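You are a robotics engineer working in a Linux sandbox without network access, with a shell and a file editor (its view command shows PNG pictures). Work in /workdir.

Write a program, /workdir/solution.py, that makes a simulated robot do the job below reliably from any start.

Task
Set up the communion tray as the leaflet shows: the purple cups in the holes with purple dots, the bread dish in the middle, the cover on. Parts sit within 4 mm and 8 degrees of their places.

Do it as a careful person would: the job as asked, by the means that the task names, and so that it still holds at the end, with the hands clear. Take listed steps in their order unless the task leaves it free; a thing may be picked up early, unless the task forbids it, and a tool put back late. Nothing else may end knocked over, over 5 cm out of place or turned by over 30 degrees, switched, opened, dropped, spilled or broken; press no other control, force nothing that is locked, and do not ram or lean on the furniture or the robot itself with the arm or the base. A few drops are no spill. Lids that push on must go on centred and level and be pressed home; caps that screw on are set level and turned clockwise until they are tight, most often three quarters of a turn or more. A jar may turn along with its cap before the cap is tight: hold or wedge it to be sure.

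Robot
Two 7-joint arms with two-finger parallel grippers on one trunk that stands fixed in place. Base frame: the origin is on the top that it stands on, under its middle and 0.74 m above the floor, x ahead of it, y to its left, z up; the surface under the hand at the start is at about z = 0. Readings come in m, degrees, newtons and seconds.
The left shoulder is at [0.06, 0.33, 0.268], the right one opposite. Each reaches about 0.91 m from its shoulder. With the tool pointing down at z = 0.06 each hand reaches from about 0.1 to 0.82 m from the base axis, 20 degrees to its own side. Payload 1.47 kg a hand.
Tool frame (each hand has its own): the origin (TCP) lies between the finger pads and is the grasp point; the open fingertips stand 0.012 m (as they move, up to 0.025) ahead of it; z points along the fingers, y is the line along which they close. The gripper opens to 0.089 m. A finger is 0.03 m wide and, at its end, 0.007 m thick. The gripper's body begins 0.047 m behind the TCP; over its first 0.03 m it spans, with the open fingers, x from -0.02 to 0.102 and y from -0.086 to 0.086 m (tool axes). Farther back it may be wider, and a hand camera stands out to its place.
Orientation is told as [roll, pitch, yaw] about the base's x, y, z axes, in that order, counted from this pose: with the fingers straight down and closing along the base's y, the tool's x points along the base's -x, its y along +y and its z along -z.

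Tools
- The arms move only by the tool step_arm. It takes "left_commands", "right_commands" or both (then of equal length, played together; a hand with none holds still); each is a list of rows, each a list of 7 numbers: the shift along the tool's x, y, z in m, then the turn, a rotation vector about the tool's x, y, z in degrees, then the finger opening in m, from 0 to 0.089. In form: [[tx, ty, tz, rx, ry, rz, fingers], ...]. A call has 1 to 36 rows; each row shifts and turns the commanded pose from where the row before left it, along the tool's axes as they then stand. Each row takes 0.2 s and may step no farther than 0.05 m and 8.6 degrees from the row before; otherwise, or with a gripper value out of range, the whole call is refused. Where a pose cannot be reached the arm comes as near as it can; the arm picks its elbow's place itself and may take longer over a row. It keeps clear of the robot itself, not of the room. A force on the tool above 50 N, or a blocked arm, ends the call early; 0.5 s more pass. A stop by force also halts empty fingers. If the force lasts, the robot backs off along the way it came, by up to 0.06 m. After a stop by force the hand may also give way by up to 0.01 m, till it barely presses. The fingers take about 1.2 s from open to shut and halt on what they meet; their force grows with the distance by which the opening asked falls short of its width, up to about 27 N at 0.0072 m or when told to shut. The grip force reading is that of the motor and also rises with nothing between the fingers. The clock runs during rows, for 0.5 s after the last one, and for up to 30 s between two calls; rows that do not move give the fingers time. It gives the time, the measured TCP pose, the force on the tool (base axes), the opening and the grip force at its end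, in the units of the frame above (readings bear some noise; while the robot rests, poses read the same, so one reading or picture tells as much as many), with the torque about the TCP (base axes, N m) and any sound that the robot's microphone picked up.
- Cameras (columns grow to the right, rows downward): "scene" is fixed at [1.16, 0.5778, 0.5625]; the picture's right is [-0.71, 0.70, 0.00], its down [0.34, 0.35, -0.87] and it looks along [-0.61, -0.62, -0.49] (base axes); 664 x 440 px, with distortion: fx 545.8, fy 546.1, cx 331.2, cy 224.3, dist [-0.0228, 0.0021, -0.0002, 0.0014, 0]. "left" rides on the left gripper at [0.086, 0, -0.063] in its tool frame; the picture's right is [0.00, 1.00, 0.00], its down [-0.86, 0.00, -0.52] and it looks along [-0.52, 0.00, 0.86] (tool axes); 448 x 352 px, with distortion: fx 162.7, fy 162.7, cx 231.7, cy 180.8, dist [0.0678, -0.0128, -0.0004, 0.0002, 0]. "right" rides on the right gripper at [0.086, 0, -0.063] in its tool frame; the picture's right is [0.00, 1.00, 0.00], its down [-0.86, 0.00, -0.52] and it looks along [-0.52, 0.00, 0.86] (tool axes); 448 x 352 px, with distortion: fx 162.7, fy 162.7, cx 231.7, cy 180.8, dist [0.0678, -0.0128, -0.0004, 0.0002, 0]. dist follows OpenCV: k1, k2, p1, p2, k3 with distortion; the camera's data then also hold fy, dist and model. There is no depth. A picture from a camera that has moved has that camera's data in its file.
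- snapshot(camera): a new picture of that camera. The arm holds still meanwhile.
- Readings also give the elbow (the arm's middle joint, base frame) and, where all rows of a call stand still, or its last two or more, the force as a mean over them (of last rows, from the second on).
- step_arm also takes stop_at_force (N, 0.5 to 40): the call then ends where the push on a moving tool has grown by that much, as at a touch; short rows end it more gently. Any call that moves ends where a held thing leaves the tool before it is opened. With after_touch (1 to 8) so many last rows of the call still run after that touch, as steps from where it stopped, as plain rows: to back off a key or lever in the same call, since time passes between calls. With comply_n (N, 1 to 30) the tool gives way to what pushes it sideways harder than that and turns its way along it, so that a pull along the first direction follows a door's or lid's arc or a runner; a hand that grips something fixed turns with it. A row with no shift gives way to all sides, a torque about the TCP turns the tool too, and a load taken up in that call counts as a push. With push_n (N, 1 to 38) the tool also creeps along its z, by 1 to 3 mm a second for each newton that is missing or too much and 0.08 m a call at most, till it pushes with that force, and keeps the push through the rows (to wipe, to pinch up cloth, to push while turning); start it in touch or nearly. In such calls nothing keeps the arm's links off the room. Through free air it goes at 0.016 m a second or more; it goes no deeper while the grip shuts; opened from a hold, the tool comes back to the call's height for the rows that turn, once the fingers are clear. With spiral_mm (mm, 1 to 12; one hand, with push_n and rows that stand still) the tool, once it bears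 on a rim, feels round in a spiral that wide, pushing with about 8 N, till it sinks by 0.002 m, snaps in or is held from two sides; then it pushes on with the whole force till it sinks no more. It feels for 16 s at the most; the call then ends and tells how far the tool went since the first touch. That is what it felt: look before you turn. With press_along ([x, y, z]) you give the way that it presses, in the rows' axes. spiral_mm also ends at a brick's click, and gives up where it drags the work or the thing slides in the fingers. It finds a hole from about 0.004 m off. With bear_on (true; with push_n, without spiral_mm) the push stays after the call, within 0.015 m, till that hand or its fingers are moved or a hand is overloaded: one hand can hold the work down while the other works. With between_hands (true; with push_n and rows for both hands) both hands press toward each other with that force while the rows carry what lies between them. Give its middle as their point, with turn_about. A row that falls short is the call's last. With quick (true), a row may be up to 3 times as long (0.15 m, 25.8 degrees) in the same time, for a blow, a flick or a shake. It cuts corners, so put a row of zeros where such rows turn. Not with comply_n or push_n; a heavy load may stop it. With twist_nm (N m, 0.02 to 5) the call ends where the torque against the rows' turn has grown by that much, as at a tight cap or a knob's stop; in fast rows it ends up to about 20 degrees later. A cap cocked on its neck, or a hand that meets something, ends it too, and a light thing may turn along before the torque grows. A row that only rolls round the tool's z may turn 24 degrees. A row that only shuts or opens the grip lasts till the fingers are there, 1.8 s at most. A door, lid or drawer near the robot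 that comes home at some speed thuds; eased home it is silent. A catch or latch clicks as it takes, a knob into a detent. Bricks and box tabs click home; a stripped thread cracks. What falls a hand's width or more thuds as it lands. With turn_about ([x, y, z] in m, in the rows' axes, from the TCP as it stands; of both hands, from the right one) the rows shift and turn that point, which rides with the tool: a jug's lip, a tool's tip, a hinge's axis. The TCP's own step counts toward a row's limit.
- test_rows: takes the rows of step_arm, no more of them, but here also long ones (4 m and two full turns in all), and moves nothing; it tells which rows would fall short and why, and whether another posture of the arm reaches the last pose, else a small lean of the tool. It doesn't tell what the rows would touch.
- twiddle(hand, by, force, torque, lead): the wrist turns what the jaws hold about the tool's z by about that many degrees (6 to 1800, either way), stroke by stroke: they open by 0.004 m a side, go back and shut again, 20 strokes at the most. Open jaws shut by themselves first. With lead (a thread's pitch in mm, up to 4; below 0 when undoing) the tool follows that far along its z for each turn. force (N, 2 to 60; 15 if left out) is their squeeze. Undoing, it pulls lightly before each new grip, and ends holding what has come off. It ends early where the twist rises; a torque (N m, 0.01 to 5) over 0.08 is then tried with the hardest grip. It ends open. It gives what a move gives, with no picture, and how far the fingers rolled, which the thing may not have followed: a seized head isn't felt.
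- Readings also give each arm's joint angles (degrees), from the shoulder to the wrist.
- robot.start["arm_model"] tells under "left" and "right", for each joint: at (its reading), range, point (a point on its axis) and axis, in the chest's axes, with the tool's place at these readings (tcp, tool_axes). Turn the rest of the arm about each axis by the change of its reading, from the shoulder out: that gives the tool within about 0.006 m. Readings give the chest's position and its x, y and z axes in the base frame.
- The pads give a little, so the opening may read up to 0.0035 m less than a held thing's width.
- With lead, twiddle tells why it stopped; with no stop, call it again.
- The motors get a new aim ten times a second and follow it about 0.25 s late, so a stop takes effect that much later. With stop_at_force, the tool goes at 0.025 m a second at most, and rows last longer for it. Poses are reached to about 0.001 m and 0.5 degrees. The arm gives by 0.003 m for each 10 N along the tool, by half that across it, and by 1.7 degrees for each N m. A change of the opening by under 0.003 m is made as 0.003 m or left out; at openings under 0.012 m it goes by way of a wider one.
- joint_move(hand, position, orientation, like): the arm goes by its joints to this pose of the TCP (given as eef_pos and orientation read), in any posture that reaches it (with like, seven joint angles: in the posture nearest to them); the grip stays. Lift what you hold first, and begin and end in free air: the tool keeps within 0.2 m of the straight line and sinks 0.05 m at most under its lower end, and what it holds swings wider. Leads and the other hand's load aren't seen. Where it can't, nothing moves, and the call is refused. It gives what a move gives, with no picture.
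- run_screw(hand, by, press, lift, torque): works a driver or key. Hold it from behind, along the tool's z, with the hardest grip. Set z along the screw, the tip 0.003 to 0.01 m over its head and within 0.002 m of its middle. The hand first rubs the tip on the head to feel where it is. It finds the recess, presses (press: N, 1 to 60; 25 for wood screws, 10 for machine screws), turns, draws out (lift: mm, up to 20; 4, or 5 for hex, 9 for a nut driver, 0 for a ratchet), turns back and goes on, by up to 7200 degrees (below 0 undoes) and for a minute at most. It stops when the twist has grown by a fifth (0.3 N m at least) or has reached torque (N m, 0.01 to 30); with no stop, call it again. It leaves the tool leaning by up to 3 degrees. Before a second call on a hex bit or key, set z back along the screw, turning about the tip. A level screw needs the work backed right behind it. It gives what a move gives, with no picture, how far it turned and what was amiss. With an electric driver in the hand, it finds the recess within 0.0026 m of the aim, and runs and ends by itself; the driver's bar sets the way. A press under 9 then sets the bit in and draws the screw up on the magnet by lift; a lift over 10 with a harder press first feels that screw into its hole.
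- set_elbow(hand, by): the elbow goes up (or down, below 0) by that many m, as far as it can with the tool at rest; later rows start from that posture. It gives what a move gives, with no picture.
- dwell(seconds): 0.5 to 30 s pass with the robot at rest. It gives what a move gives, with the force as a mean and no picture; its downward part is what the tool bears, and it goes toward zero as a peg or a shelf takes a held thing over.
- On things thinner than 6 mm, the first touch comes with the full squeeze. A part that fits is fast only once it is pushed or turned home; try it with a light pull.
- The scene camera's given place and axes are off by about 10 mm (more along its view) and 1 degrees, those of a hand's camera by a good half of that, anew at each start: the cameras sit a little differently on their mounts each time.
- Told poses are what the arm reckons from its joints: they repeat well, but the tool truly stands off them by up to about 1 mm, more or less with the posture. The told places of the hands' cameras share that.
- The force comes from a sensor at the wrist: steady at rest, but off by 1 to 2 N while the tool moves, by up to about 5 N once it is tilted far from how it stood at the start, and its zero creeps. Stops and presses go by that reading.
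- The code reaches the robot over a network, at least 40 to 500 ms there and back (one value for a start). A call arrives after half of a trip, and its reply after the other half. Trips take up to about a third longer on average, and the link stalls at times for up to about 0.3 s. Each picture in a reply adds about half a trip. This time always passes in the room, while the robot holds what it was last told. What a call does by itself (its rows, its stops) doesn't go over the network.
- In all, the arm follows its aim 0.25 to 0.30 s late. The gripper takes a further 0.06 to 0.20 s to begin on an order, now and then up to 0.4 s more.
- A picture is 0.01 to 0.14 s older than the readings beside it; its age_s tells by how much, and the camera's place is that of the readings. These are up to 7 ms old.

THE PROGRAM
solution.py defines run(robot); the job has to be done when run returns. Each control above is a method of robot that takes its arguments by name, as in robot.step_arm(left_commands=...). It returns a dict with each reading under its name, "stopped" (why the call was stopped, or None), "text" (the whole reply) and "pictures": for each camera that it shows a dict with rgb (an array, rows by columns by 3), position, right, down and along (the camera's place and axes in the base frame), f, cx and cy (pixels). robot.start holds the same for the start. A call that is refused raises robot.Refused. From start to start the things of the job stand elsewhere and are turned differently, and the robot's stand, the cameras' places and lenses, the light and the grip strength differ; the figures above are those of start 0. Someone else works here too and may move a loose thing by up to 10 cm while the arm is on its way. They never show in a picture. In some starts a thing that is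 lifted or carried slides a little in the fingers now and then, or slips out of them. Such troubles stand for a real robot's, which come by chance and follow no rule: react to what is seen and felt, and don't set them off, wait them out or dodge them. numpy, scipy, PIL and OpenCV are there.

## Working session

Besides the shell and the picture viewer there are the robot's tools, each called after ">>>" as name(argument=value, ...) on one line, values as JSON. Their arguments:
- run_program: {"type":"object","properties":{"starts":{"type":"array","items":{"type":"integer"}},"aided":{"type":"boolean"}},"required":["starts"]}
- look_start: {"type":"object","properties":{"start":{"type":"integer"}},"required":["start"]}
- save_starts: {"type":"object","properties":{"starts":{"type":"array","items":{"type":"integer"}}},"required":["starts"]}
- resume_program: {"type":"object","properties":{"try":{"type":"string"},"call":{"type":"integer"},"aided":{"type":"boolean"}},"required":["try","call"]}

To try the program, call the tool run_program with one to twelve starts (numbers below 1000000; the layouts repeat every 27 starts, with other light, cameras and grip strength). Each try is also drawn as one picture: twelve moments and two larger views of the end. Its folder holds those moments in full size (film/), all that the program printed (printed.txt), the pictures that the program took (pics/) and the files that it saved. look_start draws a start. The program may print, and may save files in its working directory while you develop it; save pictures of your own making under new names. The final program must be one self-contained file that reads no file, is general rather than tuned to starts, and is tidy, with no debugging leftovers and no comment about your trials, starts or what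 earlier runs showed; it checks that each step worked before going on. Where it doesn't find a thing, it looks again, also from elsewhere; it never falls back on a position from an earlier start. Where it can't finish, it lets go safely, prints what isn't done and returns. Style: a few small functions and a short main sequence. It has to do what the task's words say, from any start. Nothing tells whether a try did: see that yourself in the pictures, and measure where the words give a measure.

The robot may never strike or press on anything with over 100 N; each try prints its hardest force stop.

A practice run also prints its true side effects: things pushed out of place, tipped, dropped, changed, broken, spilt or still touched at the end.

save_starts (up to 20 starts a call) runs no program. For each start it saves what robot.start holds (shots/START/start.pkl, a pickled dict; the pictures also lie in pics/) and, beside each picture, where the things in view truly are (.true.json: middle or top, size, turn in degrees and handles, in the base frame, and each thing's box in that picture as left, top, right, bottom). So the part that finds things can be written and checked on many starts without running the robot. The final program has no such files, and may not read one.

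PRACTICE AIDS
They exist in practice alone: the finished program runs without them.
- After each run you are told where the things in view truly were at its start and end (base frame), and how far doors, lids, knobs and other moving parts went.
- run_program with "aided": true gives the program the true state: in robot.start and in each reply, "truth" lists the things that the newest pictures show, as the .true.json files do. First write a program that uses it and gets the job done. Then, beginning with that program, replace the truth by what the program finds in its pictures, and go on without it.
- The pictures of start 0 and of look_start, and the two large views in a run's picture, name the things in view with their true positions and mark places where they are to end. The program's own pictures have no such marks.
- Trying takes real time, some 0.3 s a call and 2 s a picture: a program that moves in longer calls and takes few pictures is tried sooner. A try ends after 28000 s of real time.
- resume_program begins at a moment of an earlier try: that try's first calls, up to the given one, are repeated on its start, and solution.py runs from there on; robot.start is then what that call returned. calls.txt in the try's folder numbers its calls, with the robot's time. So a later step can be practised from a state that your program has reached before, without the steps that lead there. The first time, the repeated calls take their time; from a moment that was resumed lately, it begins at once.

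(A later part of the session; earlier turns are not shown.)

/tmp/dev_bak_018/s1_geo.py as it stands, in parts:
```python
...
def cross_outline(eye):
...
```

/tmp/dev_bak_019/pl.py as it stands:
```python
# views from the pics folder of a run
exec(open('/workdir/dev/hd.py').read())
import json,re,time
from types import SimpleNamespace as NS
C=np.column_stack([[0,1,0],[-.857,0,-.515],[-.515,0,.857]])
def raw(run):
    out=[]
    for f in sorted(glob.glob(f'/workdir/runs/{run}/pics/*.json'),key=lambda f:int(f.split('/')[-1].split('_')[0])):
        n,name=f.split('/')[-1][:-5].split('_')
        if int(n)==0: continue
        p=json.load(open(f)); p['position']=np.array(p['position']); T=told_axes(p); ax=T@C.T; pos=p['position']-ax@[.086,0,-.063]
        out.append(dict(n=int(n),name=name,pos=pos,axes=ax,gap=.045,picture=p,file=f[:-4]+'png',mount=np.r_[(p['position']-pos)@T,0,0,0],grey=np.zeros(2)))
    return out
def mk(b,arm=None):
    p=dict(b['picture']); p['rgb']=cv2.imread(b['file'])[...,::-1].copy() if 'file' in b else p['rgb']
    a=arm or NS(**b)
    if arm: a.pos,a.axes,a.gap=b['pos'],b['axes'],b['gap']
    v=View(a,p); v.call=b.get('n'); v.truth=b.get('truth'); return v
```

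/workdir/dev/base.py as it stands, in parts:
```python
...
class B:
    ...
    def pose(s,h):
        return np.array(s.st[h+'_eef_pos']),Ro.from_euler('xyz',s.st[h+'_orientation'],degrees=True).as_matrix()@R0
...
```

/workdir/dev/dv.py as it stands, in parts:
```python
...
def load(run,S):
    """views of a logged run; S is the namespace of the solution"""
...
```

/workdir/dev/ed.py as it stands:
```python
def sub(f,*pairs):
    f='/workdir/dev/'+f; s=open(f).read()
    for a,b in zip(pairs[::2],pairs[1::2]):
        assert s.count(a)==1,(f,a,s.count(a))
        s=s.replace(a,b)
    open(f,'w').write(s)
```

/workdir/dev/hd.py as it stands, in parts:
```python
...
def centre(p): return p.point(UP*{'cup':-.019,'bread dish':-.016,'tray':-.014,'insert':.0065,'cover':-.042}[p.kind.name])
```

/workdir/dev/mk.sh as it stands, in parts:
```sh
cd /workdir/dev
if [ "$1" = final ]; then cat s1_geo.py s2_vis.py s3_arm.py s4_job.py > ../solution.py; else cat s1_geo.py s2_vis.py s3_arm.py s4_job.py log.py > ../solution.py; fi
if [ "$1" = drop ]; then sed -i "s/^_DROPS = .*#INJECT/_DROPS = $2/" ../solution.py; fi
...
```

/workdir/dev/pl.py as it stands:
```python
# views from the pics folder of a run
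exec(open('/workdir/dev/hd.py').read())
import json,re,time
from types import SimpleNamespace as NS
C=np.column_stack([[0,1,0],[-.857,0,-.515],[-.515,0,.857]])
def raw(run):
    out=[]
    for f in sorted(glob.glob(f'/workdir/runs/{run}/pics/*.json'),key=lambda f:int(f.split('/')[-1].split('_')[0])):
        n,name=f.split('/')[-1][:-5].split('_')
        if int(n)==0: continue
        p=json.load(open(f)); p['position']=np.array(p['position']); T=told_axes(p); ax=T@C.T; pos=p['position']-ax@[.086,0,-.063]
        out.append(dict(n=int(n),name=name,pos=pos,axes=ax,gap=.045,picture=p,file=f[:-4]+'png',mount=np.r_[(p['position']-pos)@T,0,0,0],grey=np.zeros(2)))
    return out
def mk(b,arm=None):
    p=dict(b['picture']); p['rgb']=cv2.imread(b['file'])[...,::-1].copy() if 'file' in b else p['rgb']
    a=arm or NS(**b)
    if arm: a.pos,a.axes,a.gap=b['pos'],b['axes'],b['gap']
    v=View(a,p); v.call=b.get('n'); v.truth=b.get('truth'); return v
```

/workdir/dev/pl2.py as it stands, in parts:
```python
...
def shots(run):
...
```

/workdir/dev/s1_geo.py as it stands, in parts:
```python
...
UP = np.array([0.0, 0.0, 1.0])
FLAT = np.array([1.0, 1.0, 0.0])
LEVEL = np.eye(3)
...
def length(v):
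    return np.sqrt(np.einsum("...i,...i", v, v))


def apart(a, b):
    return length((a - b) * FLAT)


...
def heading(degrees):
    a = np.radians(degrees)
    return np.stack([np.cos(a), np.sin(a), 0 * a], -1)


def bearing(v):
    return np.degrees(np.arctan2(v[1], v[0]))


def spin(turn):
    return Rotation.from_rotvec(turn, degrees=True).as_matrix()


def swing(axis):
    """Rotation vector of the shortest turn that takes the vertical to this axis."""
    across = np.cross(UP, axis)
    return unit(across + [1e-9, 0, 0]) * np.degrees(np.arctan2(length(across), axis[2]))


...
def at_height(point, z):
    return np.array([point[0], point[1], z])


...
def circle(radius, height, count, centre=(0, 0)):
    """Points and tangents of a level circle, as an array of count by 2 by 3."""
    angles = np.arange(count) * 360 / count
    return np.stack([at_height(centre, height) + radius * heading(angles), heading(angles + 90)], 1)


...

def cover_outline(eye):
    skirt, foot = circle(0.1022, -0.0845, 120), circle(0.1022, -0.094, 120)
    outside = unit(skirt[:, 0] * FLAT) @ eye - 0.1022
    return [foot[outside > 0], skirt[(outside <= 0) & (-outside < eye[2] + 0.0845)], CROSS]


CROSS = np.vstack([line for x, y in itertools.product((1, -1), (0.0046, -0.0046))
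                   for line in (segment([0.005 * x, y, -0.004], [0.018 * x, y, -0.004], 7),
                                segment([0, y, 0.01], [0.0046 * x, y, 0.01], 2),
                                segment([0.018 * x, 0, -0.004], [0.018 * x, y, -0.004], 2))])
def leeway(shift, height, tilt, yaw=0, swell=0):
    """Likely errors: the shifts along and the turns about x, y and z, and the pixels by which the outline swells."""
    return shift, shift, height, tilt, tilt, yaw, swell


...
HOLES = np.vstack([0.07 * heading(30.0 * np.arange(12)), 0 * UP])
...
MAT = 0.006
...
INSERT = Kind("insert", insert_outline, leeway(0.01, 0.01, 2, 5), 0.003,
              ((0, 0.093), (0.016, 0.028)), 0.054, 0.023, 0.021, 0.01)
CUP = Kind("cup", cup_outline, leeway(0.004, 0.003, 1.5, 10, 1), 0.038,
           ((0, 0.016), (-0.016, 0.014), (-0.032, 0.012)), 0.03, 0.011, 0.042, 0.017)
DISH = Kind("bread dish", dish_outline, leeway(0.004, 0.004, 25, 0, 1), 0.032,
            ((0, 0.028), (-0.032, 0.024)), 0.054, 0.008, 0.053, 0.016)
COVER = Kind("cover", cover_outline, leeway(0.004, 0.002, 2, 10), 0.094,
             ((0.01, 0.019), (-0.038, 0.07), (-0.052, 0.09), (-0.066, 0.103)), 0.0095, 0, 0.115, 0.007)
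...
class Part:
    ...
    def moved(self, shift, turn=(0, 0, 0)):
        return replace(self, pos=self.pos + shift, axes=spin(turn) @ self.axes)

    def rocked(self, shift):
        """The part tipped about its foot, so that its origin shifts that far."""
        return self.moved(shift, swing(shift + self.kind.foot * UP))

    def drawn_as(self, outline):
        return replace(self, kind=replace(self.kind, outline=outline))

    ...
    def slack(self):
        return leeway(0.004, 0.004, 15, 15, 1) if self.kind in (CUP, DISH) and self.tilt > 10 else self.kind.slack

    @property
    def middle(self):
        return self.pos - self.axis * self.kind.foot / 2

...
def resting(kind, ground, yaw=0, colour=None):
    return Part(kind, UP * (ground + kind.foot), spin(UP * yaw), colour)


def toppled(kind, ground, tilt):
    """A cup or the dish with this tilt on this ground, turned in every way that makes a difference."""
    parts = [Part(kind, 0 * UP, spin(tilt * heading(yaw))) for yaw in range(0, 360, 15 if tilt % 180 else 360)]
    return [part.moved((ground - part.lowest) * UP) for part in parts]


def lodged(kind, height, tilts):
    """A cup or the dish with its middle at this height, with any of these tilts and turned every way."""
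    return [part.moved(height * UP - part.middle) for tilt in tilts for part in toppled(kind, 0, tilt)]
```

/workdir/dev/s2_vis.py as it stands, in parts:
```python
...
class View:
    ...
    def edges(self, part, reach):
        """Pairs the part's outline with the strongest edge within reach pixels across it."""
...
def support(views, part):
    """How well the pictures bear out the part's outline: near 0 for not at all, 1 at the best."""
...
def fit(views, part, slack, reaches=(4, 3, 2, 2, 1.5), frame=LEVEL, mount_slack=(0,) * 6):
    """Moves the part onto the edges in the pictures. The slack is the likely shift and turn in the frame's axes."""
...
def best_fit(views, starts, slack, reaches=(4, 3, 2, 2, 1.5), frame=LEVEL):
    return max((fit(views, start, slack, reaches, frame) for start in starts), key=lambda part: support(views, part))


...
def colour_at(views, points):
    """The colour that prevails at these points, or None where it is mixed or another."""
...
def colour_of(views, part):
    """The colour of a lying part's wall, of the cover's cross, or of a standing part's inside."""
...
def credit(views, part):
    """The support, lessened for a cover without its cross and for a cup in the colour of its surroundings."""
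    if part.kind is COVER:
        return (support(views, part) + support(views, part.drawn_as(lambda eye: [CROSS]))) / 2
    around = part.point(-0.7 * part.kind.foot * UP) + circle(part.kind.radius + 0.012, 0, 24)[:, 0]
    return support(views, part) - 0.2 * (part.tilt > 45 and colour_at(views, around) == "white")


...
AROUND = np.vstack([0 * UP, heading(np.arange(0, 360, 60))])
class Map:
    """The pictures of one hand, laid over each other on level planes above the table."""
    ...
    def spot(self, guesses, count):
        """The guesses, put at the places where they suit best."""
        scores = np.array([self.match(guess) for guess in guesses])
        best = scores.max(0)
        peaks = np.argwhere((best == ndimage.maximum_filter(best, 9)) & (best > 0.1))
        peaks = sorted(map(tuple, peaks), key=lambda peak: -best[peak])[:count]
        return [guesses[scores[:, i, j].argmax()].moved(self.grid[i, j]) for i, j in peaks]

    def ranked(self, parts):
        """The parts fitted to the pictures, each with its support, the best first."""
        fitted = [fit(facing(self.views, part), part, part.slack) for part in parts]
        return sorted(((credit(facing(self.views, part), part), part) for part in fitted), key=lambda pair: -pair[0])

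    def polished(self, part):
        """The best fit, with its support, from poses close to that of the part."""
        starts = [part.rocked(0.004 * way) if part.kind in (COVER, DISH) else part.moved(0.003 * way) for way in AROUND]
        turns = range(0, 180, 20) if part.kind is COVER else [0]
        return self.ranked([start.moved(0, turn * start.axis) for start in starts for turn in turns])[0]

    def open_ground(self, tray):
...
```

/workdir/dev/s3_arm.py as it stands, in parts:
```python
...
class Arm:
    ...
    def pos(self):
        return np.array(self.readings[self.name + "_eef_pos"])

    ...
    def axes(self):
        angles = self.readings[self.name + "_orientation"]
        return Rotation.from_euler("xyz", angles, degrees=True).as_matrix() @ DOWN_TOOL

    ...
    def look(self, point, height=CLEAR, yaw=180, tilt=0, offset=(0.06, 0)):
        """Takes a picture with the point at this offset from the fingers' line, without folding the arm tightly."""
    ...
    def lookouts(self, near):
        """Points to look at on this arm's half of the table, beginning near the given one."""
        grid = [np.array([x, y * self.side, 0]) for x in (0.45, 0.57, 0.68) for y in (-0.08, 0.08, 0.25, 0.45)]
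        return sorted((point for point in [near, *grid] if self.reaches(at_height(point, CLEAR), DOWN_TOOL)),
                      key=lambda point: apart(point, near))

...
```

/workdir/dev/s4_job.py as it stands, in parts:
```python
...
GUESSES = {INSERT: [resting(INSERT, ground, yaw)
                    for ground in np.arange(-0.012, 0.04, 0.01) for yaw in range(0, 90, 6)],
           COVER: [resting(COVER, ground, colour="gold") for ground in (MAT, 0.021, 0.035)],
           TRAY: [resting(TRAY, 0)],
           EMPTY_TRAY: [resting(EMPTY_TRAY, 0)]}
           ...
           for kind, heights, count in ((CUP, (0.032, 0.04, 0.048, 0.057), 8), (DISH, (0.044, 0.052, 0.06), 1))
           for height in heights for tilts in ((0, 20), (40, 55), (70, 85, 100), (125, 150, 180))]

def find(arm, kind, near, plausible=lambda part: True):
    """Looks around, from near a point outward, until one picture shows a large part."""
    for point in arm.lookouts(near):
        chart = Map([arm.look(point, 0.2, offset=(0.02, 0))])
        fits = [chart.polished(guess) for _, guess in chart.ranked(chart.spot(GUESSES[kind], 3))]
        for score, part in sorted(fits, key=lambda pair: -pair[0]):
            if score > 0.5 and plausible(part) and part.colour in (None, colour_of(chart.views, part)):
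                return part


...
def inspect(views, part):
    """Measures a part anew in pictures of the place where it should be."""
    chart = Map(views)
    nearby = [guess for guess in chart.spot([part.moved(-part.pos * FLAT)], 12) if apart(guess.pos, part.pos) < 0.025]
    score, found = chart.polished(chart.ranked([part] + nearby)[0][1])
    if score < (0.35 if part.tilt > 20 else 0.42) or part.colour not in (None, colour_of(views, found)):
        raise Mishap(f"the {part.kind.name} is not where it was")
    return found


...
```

```bash
cd /workdir/runs; awk '$1>1779' 020_start9/log.txt | grep -v "FALSE" | cut -c1-230 | head -50; python3 - <<'E'
import glob,re,numpy as np
one=[];many=[]
for f in glob.glob('/workdir/runs/0[12][890]_*/log.txt'):
    for l in open(f):
        m=re.search(r"holes \d+ \[([^\]]*)\]",l)
        if m:
            v=[x.strip("' ") for x in m.group(1).split(',')]
            (one if len(v)==1 else many).extend((float(x[:-1]),x[-1],f[14:26]) for x in v)
print('single',len(one),np.histogram([x[0] for x in one],np.arange(0,1.01,.05))[0],sorted(one)[:14])
print('multi',len(many),np.histogram([x[0] for x in many],np.arange(-.1,1.01,.05))[0],[x for x in sorted(many) if .3<x[0]<.62])
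E
```

```text
           <gold bread dish [ 0.6549 -0.448   0.0227] t1 b-0 d[-0.1 -0.   0.7] t0 y156.0>
           <gold cover [0.4611 0.1892 0.0534] t1 b89 d[-0.8  1.1  0.4] t0 y90.0>
           <purple cup [ 0.5804 -0.5117  0.0202] t1 b-0 d[-0.6  0.3  1.2] t0 y-5.0>
           <purple cup [0.6009 0.0891 0.0237] t2 b-0 d[-0.1  1.1 -1.3] t0 y90.0>
           <purple cup [ 0.6006 -0.3808  0.025 ] t2 b-0 d[-0.4  0.2 -0. ] t0 y90.0>
           <white cup [0.6791 0.3043 0.0235] t1 b-0 d[-0.9  1.3 -1.5] t0 y-138.0>
           <white cup [ 0.6808 -0.2608  0.0264] t2 b0 d[-0.2  0.2  1.4] t0 y-120.0>
           <white cup [ 0.6007 -0.2482  0.0261] t2 b-0 d[-0.3 -0.2  1.1] t0 y90.0>
           <white cup [0.6646 0.0889 0.0246] t2 b-0 d[-0.4  0.9 -0.4] t0 y90.0>
           <white cup [0.6001 0.2225 0.024 ] t2 b0 d[-0.9  1.5 -1. ] t0 y90.0>
           <white cup [0.614  0.2721 0.0239] t1 b-0 d[-1.   1.1 -1.1] t0 y171.0>
           <purple cup [0.6865 0.2284 0.0233] t2 b-0 d[-0.5  1.4 -1.7] t0 y-67.0>
           <white cup [ 0.6004 -0.3146  0.0253] t2 b-0 d[-0.6  0.4  0.3] t0 y90.0>
           <white cup [ 0.6566 -0.3199  0.0258] t2 b-0 d[-0.4  0.1  0.8] t0 y123.0>
           <gold bread dish [ 0.6548 -0.4479  0.022 ] t3 b-0 d[-0.2  0.1  0. ] t0 y156.0>
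           <gold cover [0.4611 0.1892 0.0531] t1 b91 d[-0.9  1.2  0.1] t0 y90.0>
           <white cup [0.614  0.2725 0.0234] t2 b0 d[-1.   1.5 -1.6] t0 y171.0>
           <white cup [ 0.4616 -0.2046  0.0166] t70 b-123 d[-0.4  0.4  0.6] t68 y116.0>
           <white cup [0.6794 0.3042 0.0237] t0 b-0 d[-0.6  1.2 -1.3] t0 y-138.0>
           <white cup [0.664  0.0895 0.0239] t2 b0 d[-1.   1.5 -1.1] t0 y90.0>
           <white cup [0.6003 0.2223 0.0235] t1 b-0 d[-0.7  1.3 -1.5] t0 y90.0>
           <white cup [ 0.6806 -0.2614  0.0262] t1 b0 d[-0.4 -0.4  1.2] t0 y-120.0>
           <white cup [ 0.6008 -0.3147  0.0259] t1 b-0 d[-0.2  0.3  0.9] t0 y90.0>
           <white cup [ 0.6569 -0.3203  0.026 ] t1 b-0 d[-0.1 -0.3  1. ] t0 y123.0>
           <gold bread dish [ 0.6549 -0.448   0.0227] t0 b-0 d[-0.1 -0.   0.7] t0 y156.0>
           <gold cover [0.4612 0.1888 0.0544] t1 b90 d[-0.7  0.8  1.4] t0 y90.0>
           <white cup [0.624  0.058  0.0167] t84 b97 d[-0.   1.  -1.3] t82 y169.0>
           <white cup [ 0.4614 -0.2048  0.0164] t70 b-123 d[-0.6  0.2  0.4] t68 y116.0>
           <white cup [0.6    0.2227 0.0234] t2 b-0 d[-1.   1.7 -1.6] t0 y90.0>
           <white cup [ 0.6806 -0.2608  0.0258] t2 b-0 d[-0.4  0.2  0.8] t0 y-120.0>
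           <white cup [ 0.6564 -0.3203  0.0252] t1 b0 d[-0.6 -0.3  0.2] t0 y123.0>
           <white cup [0.6144 0.2717 0.024 ] t2 b0 d[-0.6  0.7 -1. ] t0 y171.0>
           <white cup [0.679  0.3048 0.0228] t2 b-0 d[-1.   1.8 -2.2] t0 y-138.0>
           <white cup [ 0.6005 -0.3147  0.0256] t1 b-0 d[-0.5  0.3  0.6] t0 y90.0>
           <gold bread dish [ 0.6549 -0.448   0.0227] t1 b-0 d[-0.1 -0.   0.7] t0 y156.0>
           <gold cover [0.4613 0.1889 0.0538] t1 b90 d[-0.6  0.9  0.8] t0 y90.0>
           <white cup [0.6243 0.0558 0.0208] t78 b96 d[ 0.3 -1.2  2.8] t82 y169.0>
           <white cup [ 0.6805 -0.2608  0.0263] t1 b-0 d[-0.5  0.2  1.3] t0 y-120.0>
           <white cup [0.679  0.3042 0.0232] t1 b-0 d[-1.   1.2 -1.8] t0 y-138.0>
           <white cup [0.5126 0.0273 0.0124] t82 b-57 d[-0.4  0.3 -0.6] t84 y47.0>
           <white cup [ 0.6571 -0.32    0.0253] t1 b-0 d[ 0.1 -0.   0.3] t0 y123.0>
           <white cup [ 0.6004 -0.3148  0.0256] t2 b-0 d[-0.6  0.2  0.6] t0 y90.0>
           <white cup [ 0.4616 -0.2052  0.0163] t78 b-122 d[-0.4 -0.2  0.3] t68 y116.0>
           <gold bread dish [ 0.6551 -0.448   0.022 ] t3 b-0 d[0.1 0.  0. ] t0 y156.0>
           <gold cover [0.4608 0.1888 0.0541] t0 b90 d[-1.2  0.7  1.1] t0 y90.0>
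           <white cup [0.6239 0.0569 0.0188] t79 b96 d[-0.1 -0.1  0.8] t82 y169.0>
           <white cup [ 0.4889 -0.2025  0.0167] t94 b61 d[-0.1  0.5  0.7] t93 y-31.0>
           <white cup [ 0.6567 -0.3203  0.0255] t2 b-0 d[-0.3 -0.3  0.5] t0 y123.0>
           <white cup [0.514  0.0249 0.0168] t85 b-58 d[ 1.  -2.1  3.8] t84 y47.0>
           <white cup [ 0.6809 -0.2607  0.0257] t1 b-0 d[-0.1  0.3  0.7] t0 y-120.0>
single 172 [ 0  0  0  0  0  0  0  1  0  0  1  3  6 20 35 59 43  4  0  0] [(0.38, 'p', '018_start11/'), (0.54, 'w', '018_start16/'), (0.57, 'w', '018_start10/'), (0.58, 'w', '018_start10/'), (0.58, 'w', '018_start6/l'), (0.62, 'w', '018_start11/'), (0.62, 'w', '018_start6/l'), (0.63, 'p', '018_start6/l'), (0.63, 'w', '018_start10/'), (0.63, 'w', '018_start11/'), (0.64, 'w', '018_start11/'), (0.66, 'w', '020_start9/l'), (0.67, 'w', '018_start10/'), (0.67, 'w', '018_start11/')]
multi 1898 [  4  43 192 173 314 469 119  13   5   3   6   0   2   6   9  47  98 173
 191  12  18   0] [(0.32, 'w', '020_start9/l'), (0.33, 'p', '019_start2/l'), (0.33, 'p', '020_start9/l'), (0.34, 'p', '019_start15/'), (0.34, 'w', '020_start9/l'), (0.35, 'w', '020_start9/l'), (0.36, 'p', '020_start9/l'), (0.38, 'w', '020_start9/l'), (0.42, 'p', '020_start9/l'), (0.43, 'w', '020_start9/l'), (0.44, 'p', '020_start9/l'), (0.45, 'p', '020_start9/l'), (0.45, 'w', '018_start10/'), (0.45, 'w', '018_start11/'), (0.51, 'w', '018_start8/l'), (0.54, 'w', '018_start16/'), (0.55, 'w', '018_start8/l'), (0.57, 'w', '018_start1/l'), (0.57, 'w', '018_start16/'), (0.58, 'w', '020_start9/l'), (0.6, 'w', '018_start11/'), (0.6, 'w', '020_start9/l')]
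```

```bash
cd /workdir/runs; grep -v "^      " 020_start9/log.txt | awk '$1>1779' | grep -v "FALSE" | cut -c1-250 | head -50; grep -n "holes" 018_start1[01]/log.txt 018_start8/log.txt | grep "0.4[0-9]\|0.5[0-9]\|0.38" | cut -c1-250
```

```text
1779.6 #1566   holes 11 ['0.76p', '0.72w', '0.82w', '0.80p', '0.77w', '0.34w', '0.36p', '0.77w', '0.77w', '0.79p', '0.77w', '0.70w', '0.94g'] < insert [ 0.4498 -0.0772  0.0195] t0 b-2 d[0.8 1.8 0.5] t0 y178.0> < tray [ 0.4494 -0.0764  0.0138] t0 b0 d
1779.6 #1566 MISHAP a part has left its place
1779.6 #1566 recover []
1846.5 #1626   find.polished [] -> [0.838 < tray [ 0.4497 -0.0766  0.0139] t0 b0 d[ 0.7  1.4 -0.1] t0 y84.0>]
1846.5 #1626   find.polished [] -> [0.235 < tray [ 0.4351 -0.0565  0.014 ] t0 b0 d[-13.9  21.5   0. ] t0 y84.0>]
1855.3 #1635   holes 12 ['0.72p', '0.71w', '0.82w', '0.79p', '0.80w', '0.35w', '0.44p', '0.75w', '0.80w', '0.79p', '0.79w', '0.75w', '0.94g'] < insert [ 0.4498 -0.0774  0.0195] t0 b-2 d[0.8 1.6 0.5] t0 y178.0> < tray [ 0.4494 -0.0765  0.0139] t0 b0 d
1861.0 #1640   joint_move [37.5, 21.7, 1.2, 99.6, -0.4, 59.1, -41.2]
1870.1 #1650   joint_move [47.9, 36.8, -2.5, 76.7, 1.6, 66.6, 125.2]
1871.8 #1655   strays 9.7 [[0.374 <white cup [ 0.4218 -0.0163  0.0489] t41 b-13 d[ 3.8 -0.3 25.9] t0 y-129.0>] [0.374 <purple cup [ 0.448  -0.1473  0.0483] t42 b14 d[-1.   1.7 25.3] t0 y94.0>] [0.373 <purple cup [ 0.5184 -0.0784  0.047 ] t18 b0 d[-2.
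1871.8 #1655 survey
1871.8 #1655 MISSED communion cup [0.389, -0.042, 0.025] 19 from tray 0.07
1886.1 #1656 shift [ right <white cup [ 0.4218 -0.0163  0.0489] t41 b-13 d[ 3.8 -0.3 25.9] t0 y-129.0>]
1886.1 #1656   shift.free_spot [right] -> [[ 0.5014 -0.3349  0.006 ] ]
1886.1 #1656 pick [ right <white cup [ 0.4218 -0.0163  0.0489] t41 b-13 d[ 3.8 -0.3 25.9] t0 y-129.0>]
1891.5 #1662   inspect.polished [] -> [0.563 <white cup [ 0.408  -0.012   0.0377] t41 b-12 d[-10.    4.   14.7] t0 y-129.0>]
1891.5 #1662   pick.best_grasp [right] -> [0.003 [ 0.4182 -0.014   0.0646] M]
1895.4 #1666   pick.fit [[v1658 v1661 v1665]] -> <white cup [ 0.4078 -0.0123  0.035 ] t37 b-14 d[-10.2   3.7  12. ] t0 y-129.0>
1895.4 #1666     support 0.3
1895.4 #1666     support 0.54
1898.7 #1668   feel True [ 1.3 -0.2  8.7] z 0.0713
1898.7 #1668 MISHAP the fingers met something on the way to the cup
1898.7 #1668 recover []
1950.3 #1723   joint_move [-14.7, 23.9, 0.5, 93.3, -0.4, 63.3, -13.8]
1961.6 #1728   find.polished [] -> [0.829 < tray [ 0.4499 -0.0767  0.0139] t0 b0 d[ 0.9  1.3 -0.1] t0 y84.0>]
1971.8 #1736   joint_move [44.2, 17.7, 1.2, 105.8, 0.0, 56.0, -24.5]
1971.8 #1738   holes 13 ['0.71p', '0.67w', '0.81w', '0.79p', '0.76w', '0.77w', '0.85p', '0.74w', '0.79w', '0.78p', '0.78w', '0.73w', '0.93g'] < insert [ 0.4498 -0.0774  0.0195] t0 b-2 d[-0.2  1.6  0.5] t0 y178.0> < tray [ 0.4495 -0.0765  0.0139] t0 b
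1971.8 #1738 survey
1975.8 #1741   find.polished [] -> [0.716 <gold cover [0.4625 0.1831 0.052 ] t1 b90 d[-0.4  1.1 -1. ] t0 y90.0>]
1975.8 #1741   find.polished [] -> [0.299 <gold cover [0.4581 0.1921 0.0684] t2 b119 d[-4.9 10.  15.4] t0 y90.0>]
1980.2 #1747   inspect.polished [] -> [0.730 <gold cover [0.4628 0.1826 0.0534] t1 b90 d[-0.2  0.6  0.4] t0 y90.0>]
1984.6 #1750   find.polished [] -> [0.820 < tray [ 0.4498 -0.0765  0.0139] t0 b0 d[ 0.8  1.5 -0.1] t0 y84.0>]
1984.6 #1750   find.polished [] -> [0.239 < tray [ 0.4389 -0.056   0.014 ] t0 b0 d[-10.1  22.   -0. ] t0 y84.0>]
1994.1 #1759   holes 13 ['0.71p', '0.72w', '0.78w', '0.81p', '0.74w', '0.77w', '0.83p', '0.68w', '0.80w', '0.80p', '0.78w', '0.74w', '0.94g'] < insert [ 0.4498 -0.0772  0.0195] t0 b-2 d[-0.2  1.8  0.5] t0 y178.0> < tray [ 0.4495 -0.0764  0.0139] t0 b
1994.1 #1759 pick [ left <gold cover [0.4628 0.1826 0.0534] t1 b90 d[-0.2  0.6  0.4] t0 y90.0>]
1999.1 #1765   inspect.polished [] -> [0.707 <gold cover [0.4623 0.1824 0.0534] t1 b91 d[-0.7  0.4  0.4] t0 y90.0>]
1999.1 #1765   pick.best_grasp [left] -> [0.105 [0.463  0.1824 0.1004] M]
2004.3 #1769   pick.fit [[v1761 v1764 v1768]] -> <gold cover [0.4622 0.1827 0.0529] t1 b91 d[-0.7  0.7 -0.1] t0 y90.0>
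2004.3 #1769     support 0.7
2004.3 #1769     support 0.75
2008.2 #1771   feel False [0.  0.  0.6] z 0.1005
2009.8 #1772   grip 0.0025 0.0096 17.9 [0.7, -0.4, -0.7]
2009.8 #1772 place [ left  90]
2014.4 #1777    prior  d[ 0.6  1.2 -1.4] t1 y90.0
2014.4 #1777   check_grip.fit [[v1776] M] -> <gold cover [ 0.4492 -0.0755  0.0922] t1 b90 d[ 1.1  2.6 -1.8] t1 y90.0>
2018.1 #1780   feel True [-0.4  0.7  7.7] z 0.1156
2019.6 #1781   grip 0.022 0.0216 0.1 [0.8, 0.0, -1.0]
2023.8 #1785   find.polished [] -> [0.737 <gold cover [ 0.4486 -0.0775  0.0663] t1 b90 d[ 0.6  1.5 -1.7] t0 y90.0>]
2023.8 #1785   find.polished [] -> [0.343 <gold cover [ 0.4506 -0.0884  0.0846] t3 b89 d[ 2.4 -9.6 16.6] t0 y90.0>]
2028.4 #1791   inspect.polished [] -> [0.742 <gold cover [ 0.4487 -0.0774  0.068 ] t1 b89 d[0.8 1.6 0. ] t0 y90.0>]
2028.4 #1791   set_on_tray.sits [] -> 
018_start10/log.txt:52: 190.7 #203   holes 0 ['0.20w', '0.14w', '0.16w', '0.05-', '0.09w', '-0.02w', '0.00-', '0.02w', '0.08w', '0.16-', '0.13w', '0.16w', '0.23w'] < insert [ 0.5386 -0.0219  0.0195] t0 b-0 d[-0.4  0.1  0.5] t0 y90.0> < tray [ 0.5388 
018_start10/log.txt:150: 414.8 #396   holes 3 ['0.82p', '0.11w', '0.15w', '0.77p', '0.08w', '0.02w', '-0.01-', '0.05w', '0.11w', '0.78p', '0.14w', '0.15w', '0.13w'] < insert [ 0.5436 -0.0213  0.0195] t0 b0 d[-0.4 -0.3  0.5] t0 y90.0> < tray [ 0.543  
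018_start10/log.txt:242: 545.9 #522   holes 8 ['0.57w']
018_start10/log.txt:290: 621.1 #597   holes 11 ['0.58w']
018_start10/log.txt:352: 748.7 #705   holes 13 ['0.75p', '0.68w', '0.70w', '0.77p', '0.77w', '0.69w', '0.78p', '0.70w', '0.77w', '0.77p', '0.77w', '0.45w', '0.94g'] < insert [ 0.5435 -0.0207  0.0195] t0 b-0 d[-0.5  0.3  0.5] t0 y90.0> < tray [ 0.543 
018_start11/log.txt:36: 161.2 #173   holes 0 ['0.17-', '0.16-', '0.27w', '0.20-', '0.14w', '0.09w', '0.06-', '0.10w', '0.17w', '0.21-', '0.22w', '0.16w', '0.20w'] < insert [ 0.4574 -0.04    0.0195] t0 b0 d[-0.6 -0.   0.5] t0 y90.0> < tray [ 0.4572 -0
018_start11/log.txt:67: 185.8 #198   holes 1 ['0.38p']
018_start11/log.txt:267: 516.1 #523   holes 13 ['0.75p', '0.45w', '0.66w', '0.66p', '0.70w', '0.60w', '0.76p', '0.71w', '0.74w', '0.63p', '0.75w', '0.67w', '0.93g'] < insert [ 0.4602 -0.0364  0.0195] t0 b-1 d[-0.8 -0.4  0.5] t0 y90.0> < tray [ 0.4603
018_start8/log.txt:35: 182.0 #172   holes 0 ['0.19w', '0.15w', '0.14w', '0.03w', '0.10w', '-0.01w', '-0.04-', '0.06w', '0.09w', '0.04-', '0.14w', '0.14w', '0.26w'] < insert [ 0.4431 -0.0176  0.0195] t0 b-0 d[0.1 0.4 0.5] t0 y90.0> < tray [ 0.443  -0.
018_start8/log.txt:157: 428.8 #401   holes 5 ['0.78-', '0.13w', '0.13w', '0.78p', '0.14w', '-0.00w', '0.85p', '0.12w', '0.79w', '0.76p', '0.81w', '0.19w', '0.21w'] < insert [ 0.4438 -0.0179  0.0195] t0 b-0 d[-0.2  0.1  0.5] t0 y90.0> < tray [ 0.4431 
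018_start8/log.txt:173: 502.2 #471   holes 6 ['0.76p', '0.13w', '0.17w', '0.77p', '0.09w', '-0.01w', '0.82p', '0.13w', '0.76w', '0.73p', '0.73w', '0.17w', '0.22w'] < insert [ 0.4437 -0.0175  0.0195] t0 b0 d[-0.3  0.5  0.5] t0 y90.0> < tray [ 0.444  -
018_start8/log.txt:232: 645.0 #606   holes 8 ['0.75p', '0.16w', '0.79w', '0.78p', '0.81w', '0.03w', '0.85p', '0.14w', '0.74w', '0.75p', '0.80w', '0.18w', '0.24w'] < insert [ 0.444  -0.0178  0.0195] t0 b0 d[0.  0.2 0.5] t0 y90.0> < tray [ 0.4432 -0.01
018_start8/log.txt:330: 817.8 #757   holes 13 ['0.71p', '0.55w', '0.82w', '0.77p', '0.81w', '0.79w', '0.82p', '0.80w', '0.82w', '0.76p', '0.76w', '0.51w', '0.92g'] < insert [ 0.4438 -0.0168  0.0195] t0 b-0 d[-1.2 -0.8  0.5] t0 y90.0> < tray [ 0.4431 
```

```bash
cd /workdir/dev; python3 - <<'E'
from ed import sub
sub('s1_geo.py',
'''        return leeway(0.004, 0.004, 15, 15, 1) if self.kind in (CUP, DISH) and self.tilt > 10 else self.kind.slack
''','''        loose = self.tilt > {CUP: 10, DISH: 10, COVER: 4}.get(self.kind, 180)
        return leeway(0.004, 0.004, 15, 15, self.kind.slack[6]) if loose else self.kind.slack
''',
'''    """A cup or the dish with this tilt on this ground, turned in every way that makes a difference."""''',
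'''    """A round part with this tilt on this ground, leaning in every direction."""''',
'''    """A cup or the dish with its middle at this height, with any of these tilts and turned every way."""''',
'''    """A round part with its middle at this height and any of these tilts, leaning in every direction."""''',
'''def toppled(kind, ground, tilt):''','''def toppled(kind, ground, tilt, colour=None):''',
'''    parts = [Part(kind, 0 * UP, spin(tilt * heading(yaw))) for yaw in range(0, 360, 15 if tilt % 180 else 360)]''',
'''    parts = [Part(kind, 0 * UP, spin(tilt * heading(yaw)), colour) for yaw in range(0, 360, 15 if tilt % 180 else 360)]''')
sub('s2_vis.py',
'''    """The support, lessened for a cover without its cross and for a cup in the colour of its surroundings."""''',
'''    """The support, lessened for a cover without its cross and for a cup that lies on a white part of the table."""''',
'''part.drawn_as(lambda eye: [CROSS]))) / 2''','''part.drawn_as(cross_outline))) / 2''',
'''    return support(views, part) - 0.2 * (part.tilt > 45 and colour_at(views, around) == "white")
''','''    lying = part.tilt > 45 and part.middle[2] < 0.026
    return support(views, part) - 0.2 * (lying and colour_at(views, around) == "white")
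''',
'''    def polished(self, part):
        """The best fit, with its support, from poses close to that of the part."""
        starts = [part.rocked(0.004 * way) if part.kind in (COVER, DISH) else part.moved(0.003 * way) for way in AROUND]
        turns = range(0, 180, 20) if part.kind is COVER else [0]
        return self.ranked([start.moved(0, turn * start.axis) for start in starts for turn in turns])[0]
''','''    def nearby(self, guesses, reach):
        """The guesses, which stand at one place, shifted to where they suit best within this reach."""
        place = guesses[0].pos
        spotted = self.spot([guess.moved(-place * FLAT) for guess in guesses], 60)
        return [part for part in spotted if apart(part.pos, place) < reach][:4]

    def variants(self, part):
        """Poses close to that of the part. The cover is also rocked and turned to bring its cross onto edges."""
        if part.kind is not COVER:
            return [part.rocked(0.004 * way) if part.kind is DISH else part.moved(0.003 * way) for way in AROUND]
        crosses = [part.drawn_as(cross_outline).moved(0, turn * part.axis) for turn in range(0, 180, 15)]
        return ([replace(part, axes=cross.axes).rocked(cross.pos - part.pos) for cross in self.nearby(crosses, 0.02)]
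                + [part.moved(0, 5 * way) for way in AROUND] + [part.moved(up * part.axis) for up in (-0.007, 0.007)])

    def polished(self, part, score=-1):
        """The best fit, with its support, that can be reached by small changes of the part's pose."""
        better = self.ranked(self.variants(part))[0]
        return self.polished(*better[::-1]) if score + 0.02 < better[0] < 0.7 else better
''')
sub('s1_geo.py',
'''def cover_outline(eye):
''','''def cross_outline(eye):
    return [CROSS]


def cover_outline(eye):
''')
sub('s4_job.py',
'''           COVER: [resting(COVER, ground, colour="gold") for ground in (MAT, 0.021, 0.035)],
''','''           COVER: [guess for ground in (MAT, 0.021) for tilt in (0, 5, 10, 15)
                   for guess in toppled(COVER, ground, tilt, "gold")],
''',
'''(70, 85, 100), (125, 150, 180))]''','''(70, 85, 100, 115))]''',
'''    """Looks around, from near a point outward, until one picture shows a large part."""
    for point in arm.lookouts(near):
        chart = Map([arm.look(point, 0.2, offset=(0.02, 0))])
''','''    """Looks around, from near a point outward, until a large part is seen. The cover's tilt takes two pictures."""
    for point in arm.lookouts(near):
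        chart = Map([arm.look(point, 0.2, offset=(0.02, side)) for side in ((-0.05, 0.05) if kind is COVER else [0])])
''',
'''    nearby = [guess for guess in chart.spot([part.moved(-part.pos * FLAT)], 12) if apart(guess.pos, part.pos) < 0.025]
    score, found = chart.polished(chart.ranked([part] + nearby)[0][1])
''','''    score, found = chart.polished(chart.ranked([part] + chart.nearby([part], 0.025))[0][1])
''')
E
cat > u40.py <<'E'
exec(open('/workdir/dev/pl2.py').read()); cv2.setNumThreads(1)
CS=pickle.load(open('covers.pkl','rb'))
for i,c in enumerate(CS):
    t=c['truth']
    if not t or len(c['views'])==1: continue
    V=[mk(b) for b in c['views']]; line=f"{i} {c['run'][9:]} n{len(V)} t{t['tilt']} off{apart(V[0].eye,np.array(t['centre'])):.2f}"
    t0=time.process_time(); ch=Map(V); G=[g for _,g in ch.ranked(ch.spot(GUESSES[COVER],3))]
    for s,p in sorted([ch.polished(g) for g in G],key=lambda x:-x[0])[:2]:
        line+=f" | {time.process_time()-t0:.1f}s {s:.2f} t{p.tilt:.0f} {colour_of(V,p)} d{length(centre(p)-t['centre'])*1000:.0f} y{(bearing(p.axes[:,0])-t['yaw']+90)%180-90:.0f}"
    print(line,flush=True)
E
python3 u40.py > /tmp/a1.txt &
cat > u41.py <<'E'
# stray cases from 020 runs
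exec(open('/workdir/dev/pl2.py').read())
CS=[]
for run in sys.argv[2:]:
    B=shots(run); ks=sorted(B); holes=None
    for l in open(f'/workdir/runs/{run}/log.txt'):
        m=re.search(r"#(\d+)   holes \d+ \[([^\]]*)\] < insert \[([^\]]+)\] t\d+ b(-?\d+)",l)
        if m:
            holes=m; n=int(m.group(1)); k=[k for k in ks if k<n][-3:]
            T={tuple(o['centre']):o for b in k for o in B[b]['truth'] if 'n cup' in o['name'] or 'dish' in o['name']}
            ins=np.array(m.group(3).split(),float)
            cur=dict(run=run,n=n,check=[{a:b for a,b in B[b].items() if a!='truth'} for b in k],ins=ins,yaw=int(m.group(4)),sup=[x.strip("' ") for x in m.group(2).split(',')],truth=[o for o in T.values() if apart(np.array(o['centre']),ins)<.1]); CS.append(cur)
        m=re.search(r"#(\d+)   strays",l)
        if m: cur['views']=[{a:b for a,b in B[b].items() if a!='truth'} for b in [k for k in ks if k<int(m.group(1))][-6:]]
pickle.dump(CS,open(sys.argv[1],'wb')); print(len(CS),sum('views' in c for c in CS))
for i,c in enumerate(CS): print(i,c['run'],'views' in c,[(o['centre'],o['tilt']) for o in c['truth'] if o['tilt']>3 or ('cup' in o['name'] and o['centre'][2]>.0245)])
E
python3 u41.py cases20.pkl 020_start{0,2,7,9,13}; wait; cat /tmp/a1.txt
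```

```text
46 17
0 020_start0 False []
1 020_start0 True [([0.542, -0.079, 0.033], 81)]
2 020_start0 True [([0.542, -0.079, 0.033], 81)]
3 020_start0 True [([0.542, -0.079, 0.033], 81)]
4 020_start0 True [([0.542, -0.079, 0.033], 81)]
5 020_start0 True [([0.542, -0.079, 0.033], 81)]
6 020_start0 True [([0.542, -0.079, 0.033], 82)]
7 020_start0 True [([0.542, -0.079, 0.033], 82)]
8 020_start2 False []
9 020_start2 False []
10 020_start2 False []
11 020_start2 False []
12 020_start2 False []
13 020_start2 False []
14 020_start2 False []
15 020_start2 False []
16 020_start2 False []
17 020_start2 False []
18 020_start7 False []
19 020_start7 False []
20 020_start7 True [([0.575, 0.027, 0.031], 51)]
21 020_start7 True [([0.575, 0.027, 0.031], 51)]
22 020_start7 True [([0.575, 0.027, 0.031], 51)]
23 020_start7 True [([0.575, 0.027, 0.031], 51)]
24 020_start7 True [([0.575, 0.027, 0.031], 51)]
25 020_start7 True [([0.576, 0.027, 0.031], 51)]
26 020_start9 False []
27 020_start9 False []
28 020_start9 False []
29 020_start9 False []
30 020_start9 True []
31 020_start9 True [([0.463, -0.104, 0.055], 8)]
32 020_start9 False []
33 020_start9 False []
34 020_start9 False [([0.38, -0.077, 0.025], 15), ([0.389, -0.042, 0.025], 19)]
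35 020_start9 False [([0.38, -0.077, 0.025], 15), ([0.389, -0.042, 0.025], 19)]
36 020_start9 False [([0.38, -0.077, 0.025], 15), ([0.389, -0.042, 0.025], 19)]
37 020_start9 True [([0.38, -0.077, 0.025], 15), ([0.389, -0.042, 0.025], 19)]
38 020_start9 False []
39 020_start9 False []
40 020_start13 False []
41 020_start13 False []
42 020_start13 False []
43 020_start13 True []
44 020_start13 False []
45 020_start13 False []
1 2 n2 t0 off0.06 | 3.8s 0.70 t1 gold d2 y0 | 3.8s 0.69 t1 gold d2 y0
2 2 n2 t0 off0.06 | 3.7s 0.68 t1 gold d2 y0 | 3.7s 0.68 t1 gold d2 y0
39 2 n2 t11 off0.07 | 3.8s 0.61 t10 gold d0 y0 | 3.8s 0.61 t10 gold d0 y0
42 2 n2 t11 off0.07 | 4.0s 0.61 t10 gold d1 y-1 | 4.0s 0.61 t10 gold d1 y-1
43 2 n2 t11 off0.06 | 3.6s 0.58 t10 gold d1 y-3 | 3.6s 0.32 t4 white d15 y-42
45 2 n2 t0 off0.06 | 4.3s 0.68 t1 gold d2 y1 | 4.3s 0.34 t15 None d24 y28
46 2 n2 t0 off0.06 | 3.9s 0.71 t1 gold d2 y2 | 3.9s 0.33 t12 gold d21 y3
48 2 n2 t0 off0.06 | 3.3s 0.71 t1 gold d1 y-1 | 3.3s 0.27 t17 None d34 y79
49 2 n2 t0 off0.07 | 3.6s 0.71 t1 gold d2 y-1 | 3.6s 0.71 t1 gold d2 y-1
54 2 n2 t15 off0.07 | 4.0s 0.56 t14 gold d2 y-0 | 4.0s 0.27 t3 white d18 y-77
60 2 n2 t15 off0.06 | 4.0s 0.60 t14 gold d2 y0 | 4.0s 0.38 t20 None d15 y-84
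66 2 n2 t15 off0.06 | 3.8s 0.43 t17 None d18 y-84 | 3.8s 0.25 t1 white d17 y89
72 2 n2 t15 off0.06 | 3.6s 0.35 t7 white d16 y-5 | 3.6s 0.34 t20 gold d14 y-77
102 2 n2 t15 off0.06 | 3.9s 0.62 t14 gold d2 y0 | 3.9s 0.62 t14 gold d2 y0
108 2 n2 t15 off0.07 | 4.4s 0.42 t17 None d18 y-84 | 4.4s 0.35 t12 None d13 y-6
114 2 n2 t15 off0.07 | 4.1s 0.59 t14 gold d2 y-0 | 4.1s 0.34 t13 None d14 y-10
116 9 n2 t0 off0.06 | 3.2s 0.74 t1 gold d1 y0 | 3.2s 0.74 t1 gold d1 y0
117 9 n2 t0 off0.06 | 3.3s 0.71 t1 gold d1 y1 | 3.3s 0.71 t1 gold d1 y1
120 9 n2 t10 off0.06 | 3.6s 0.66 t10 gold d1 y-3 | 3.6s 0.66 t10 gold d1 y-2
123 9 n2 t10 off0.06 | 3.4s 0.71 t10 gold d1 y0 | 3.4s 0.37 t13 white d19 y1
124 9 n2 t10 off0.06 | 4.3s 0.67 t10 gold d1 y1 | 4.3s 0.67 t10 gold d1 y1
126 9 n2 t0 off0.06 | 3.4s 0.73 t1 gold d1 y-0 | 3.4s 0.72 t1 gold d1 y-0
128 9 n2 t0 off0.06 | 3.3s 0.73 t1 gold d0 y1 | 3.3s 0.72 t1 gold d1 y1
130 9 n2 t0 off0.06 | 3.3s 0.73 t1 gold d1 y0 | 3.3s 0.73 t1 gold d1 y0
131 9 n2 t0 off0.06 | 3.9s 0.71 t1 gold d1 y1 | 3.9s 0.71 t1 gold d1 y1
133 9 n2 t0 off0.06 | 3.2s 0.74 t1 gold d2 y-1 | 3.2s 0.74 t1 gold d2 y-1
135 13 n2 t0 off0.05 | 4.2s 0.58 t1 gold d3 y0 | 4.2s 0.58 t1 gold d3 y0
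136 13 n2 t0 off0.05 | 4.0s 0.59 t1 gold d3 y-0 | 4.0s 0.59 t1 gold d3 y-0
207 13 n2 t11 off0.06 | 4.0s 0.61 t11 gold d2 y-3 | 4.0s 0.61 t11 gold d2 y-3
```

```bash
cd /workdir/dev; cat > u42.py <<'E'
exec(open('/workdir/dev/pl2.py').read()); cv2.setNumThreads(1)
CS=pickle.load(open('cases20.pkl','rb')); R={}
for i,c in enumerate(CS):
    if i%2 and i not in range(34,38): continue
    V=[mk(b) for b in c['check']]; ins=resting(INSERT,.018,c['yaw']).moved(c['ins']*FLAT); t0=time.process_time()
    for h in range(12):
        seat=Part(CUP,at_height(ins.point(HOLES[h]),.042),LEVEL)
        o=min(c['truth'],key=lambda o:apart(np.array(o['centre']),seat.pos),default=None); d=apart(np.array(o['centre']),seat.pos) if o else 1
        cls='empty' if d>.025 else 'other' if o['centre'][2]>.027 else 'seated' if o['tilt']<5 else 'askew'
        sl=[v for v in V if apart(v.eye,seat.pos)>.04]; rim=seat.drawn_as(lambda eye:[circle(.495*.03,0,40)])
        up=fit(sl,rim,leeway(.0015,.001,0),(2,1.5))
        ti=best_fit(sl,[rim.moved(.006*w,swing(.006*w+.02*UP)) for w in AROUND[1:]],leeway(.0015,.001,4),(3,2,1.5))
        R.setdefault(cls,[]).append((support(sl,up),support(sl,ti),ti.tilt,apart(ti.pos,seat.pos)*1000,(ti.pos[2]-.042)*1000))
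print(time.process_time()-t0)
for k,r in R.items():
    r=np.array(r); print(k,len(r)); print(r.round(2) if len(r)<15 else np.percentile(r,[0,5,50,95,100],axis=0).round(2)); print('diff',np.percentile(r[:,1]-r[:,0],[0,5,50,95,100]).round(2))
E
python3 u42.py
```

```text
0.44502439800000104
empty 148
[[ 0.01  0.16 15.27  4.11 -0.68]
 [ 0.03  0.2  15.76  4.38 -0.48]
 [ 0.13  0.3  17.05  6.22 -0.09]
 [ 0.22  0.5  19.09  7.24  0.23]
 [ 0.25  0.63 20.75  7.69  0.84]]
diff [-0.01  0.02  0.17  0.41  0.53]
seated 138
[[ 0.55  0.4  12.66  2.58 -0.77]
 [ 0.7   0.45 14.95  3.61 -0.54]
 [ 0.78  0.6  17.06  4.63  0.12]
 [ 0.84  0.73 19.23  6.56  0.83]
 [ 0.87  0.83 21.58  7.52  1.52]]
diff [-0.36 -0.29 -0.18 -0.03  0.05]
other 6
[[ 0.12  0.35 20.26  6.28 -0.13]
 [ 0.15  0.33 20.88  6.08 -0.12]
 [ 0.1   0.33 20.39  6.18 -0.12]
 [ 0.04  0.17 17.17  4.64  0.15]
 [ 0.05  0.14 17.15  4.5   0.05]
 [ 0.04  0.16 17.07  4.36  0.44]]
diff [0.1  0.1  0.15 0.23 0.23]
askew 8
[[ 0.32  0.77 14.68  7.76 -0.7 ]
 [ 0.4   0.82 19.38  6.51 -0.29]
 [ 0.35  0.76 13.75  7.53 -0.48]
 [ 0.45  0.79 14.5   7.04  0.16]
 [ 0.34  0.78 14.53  7.69 -0.48]
 [ 0.35  0.79 15.15  7.06  0.16]
 [ 0.31  0.79 14.24  7.54 -0.71]
 [ 0.44  0.82 17.96  6.56 -0.6 ]]
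diff [0.34 0.35 0.43 0.47 0.47]
```

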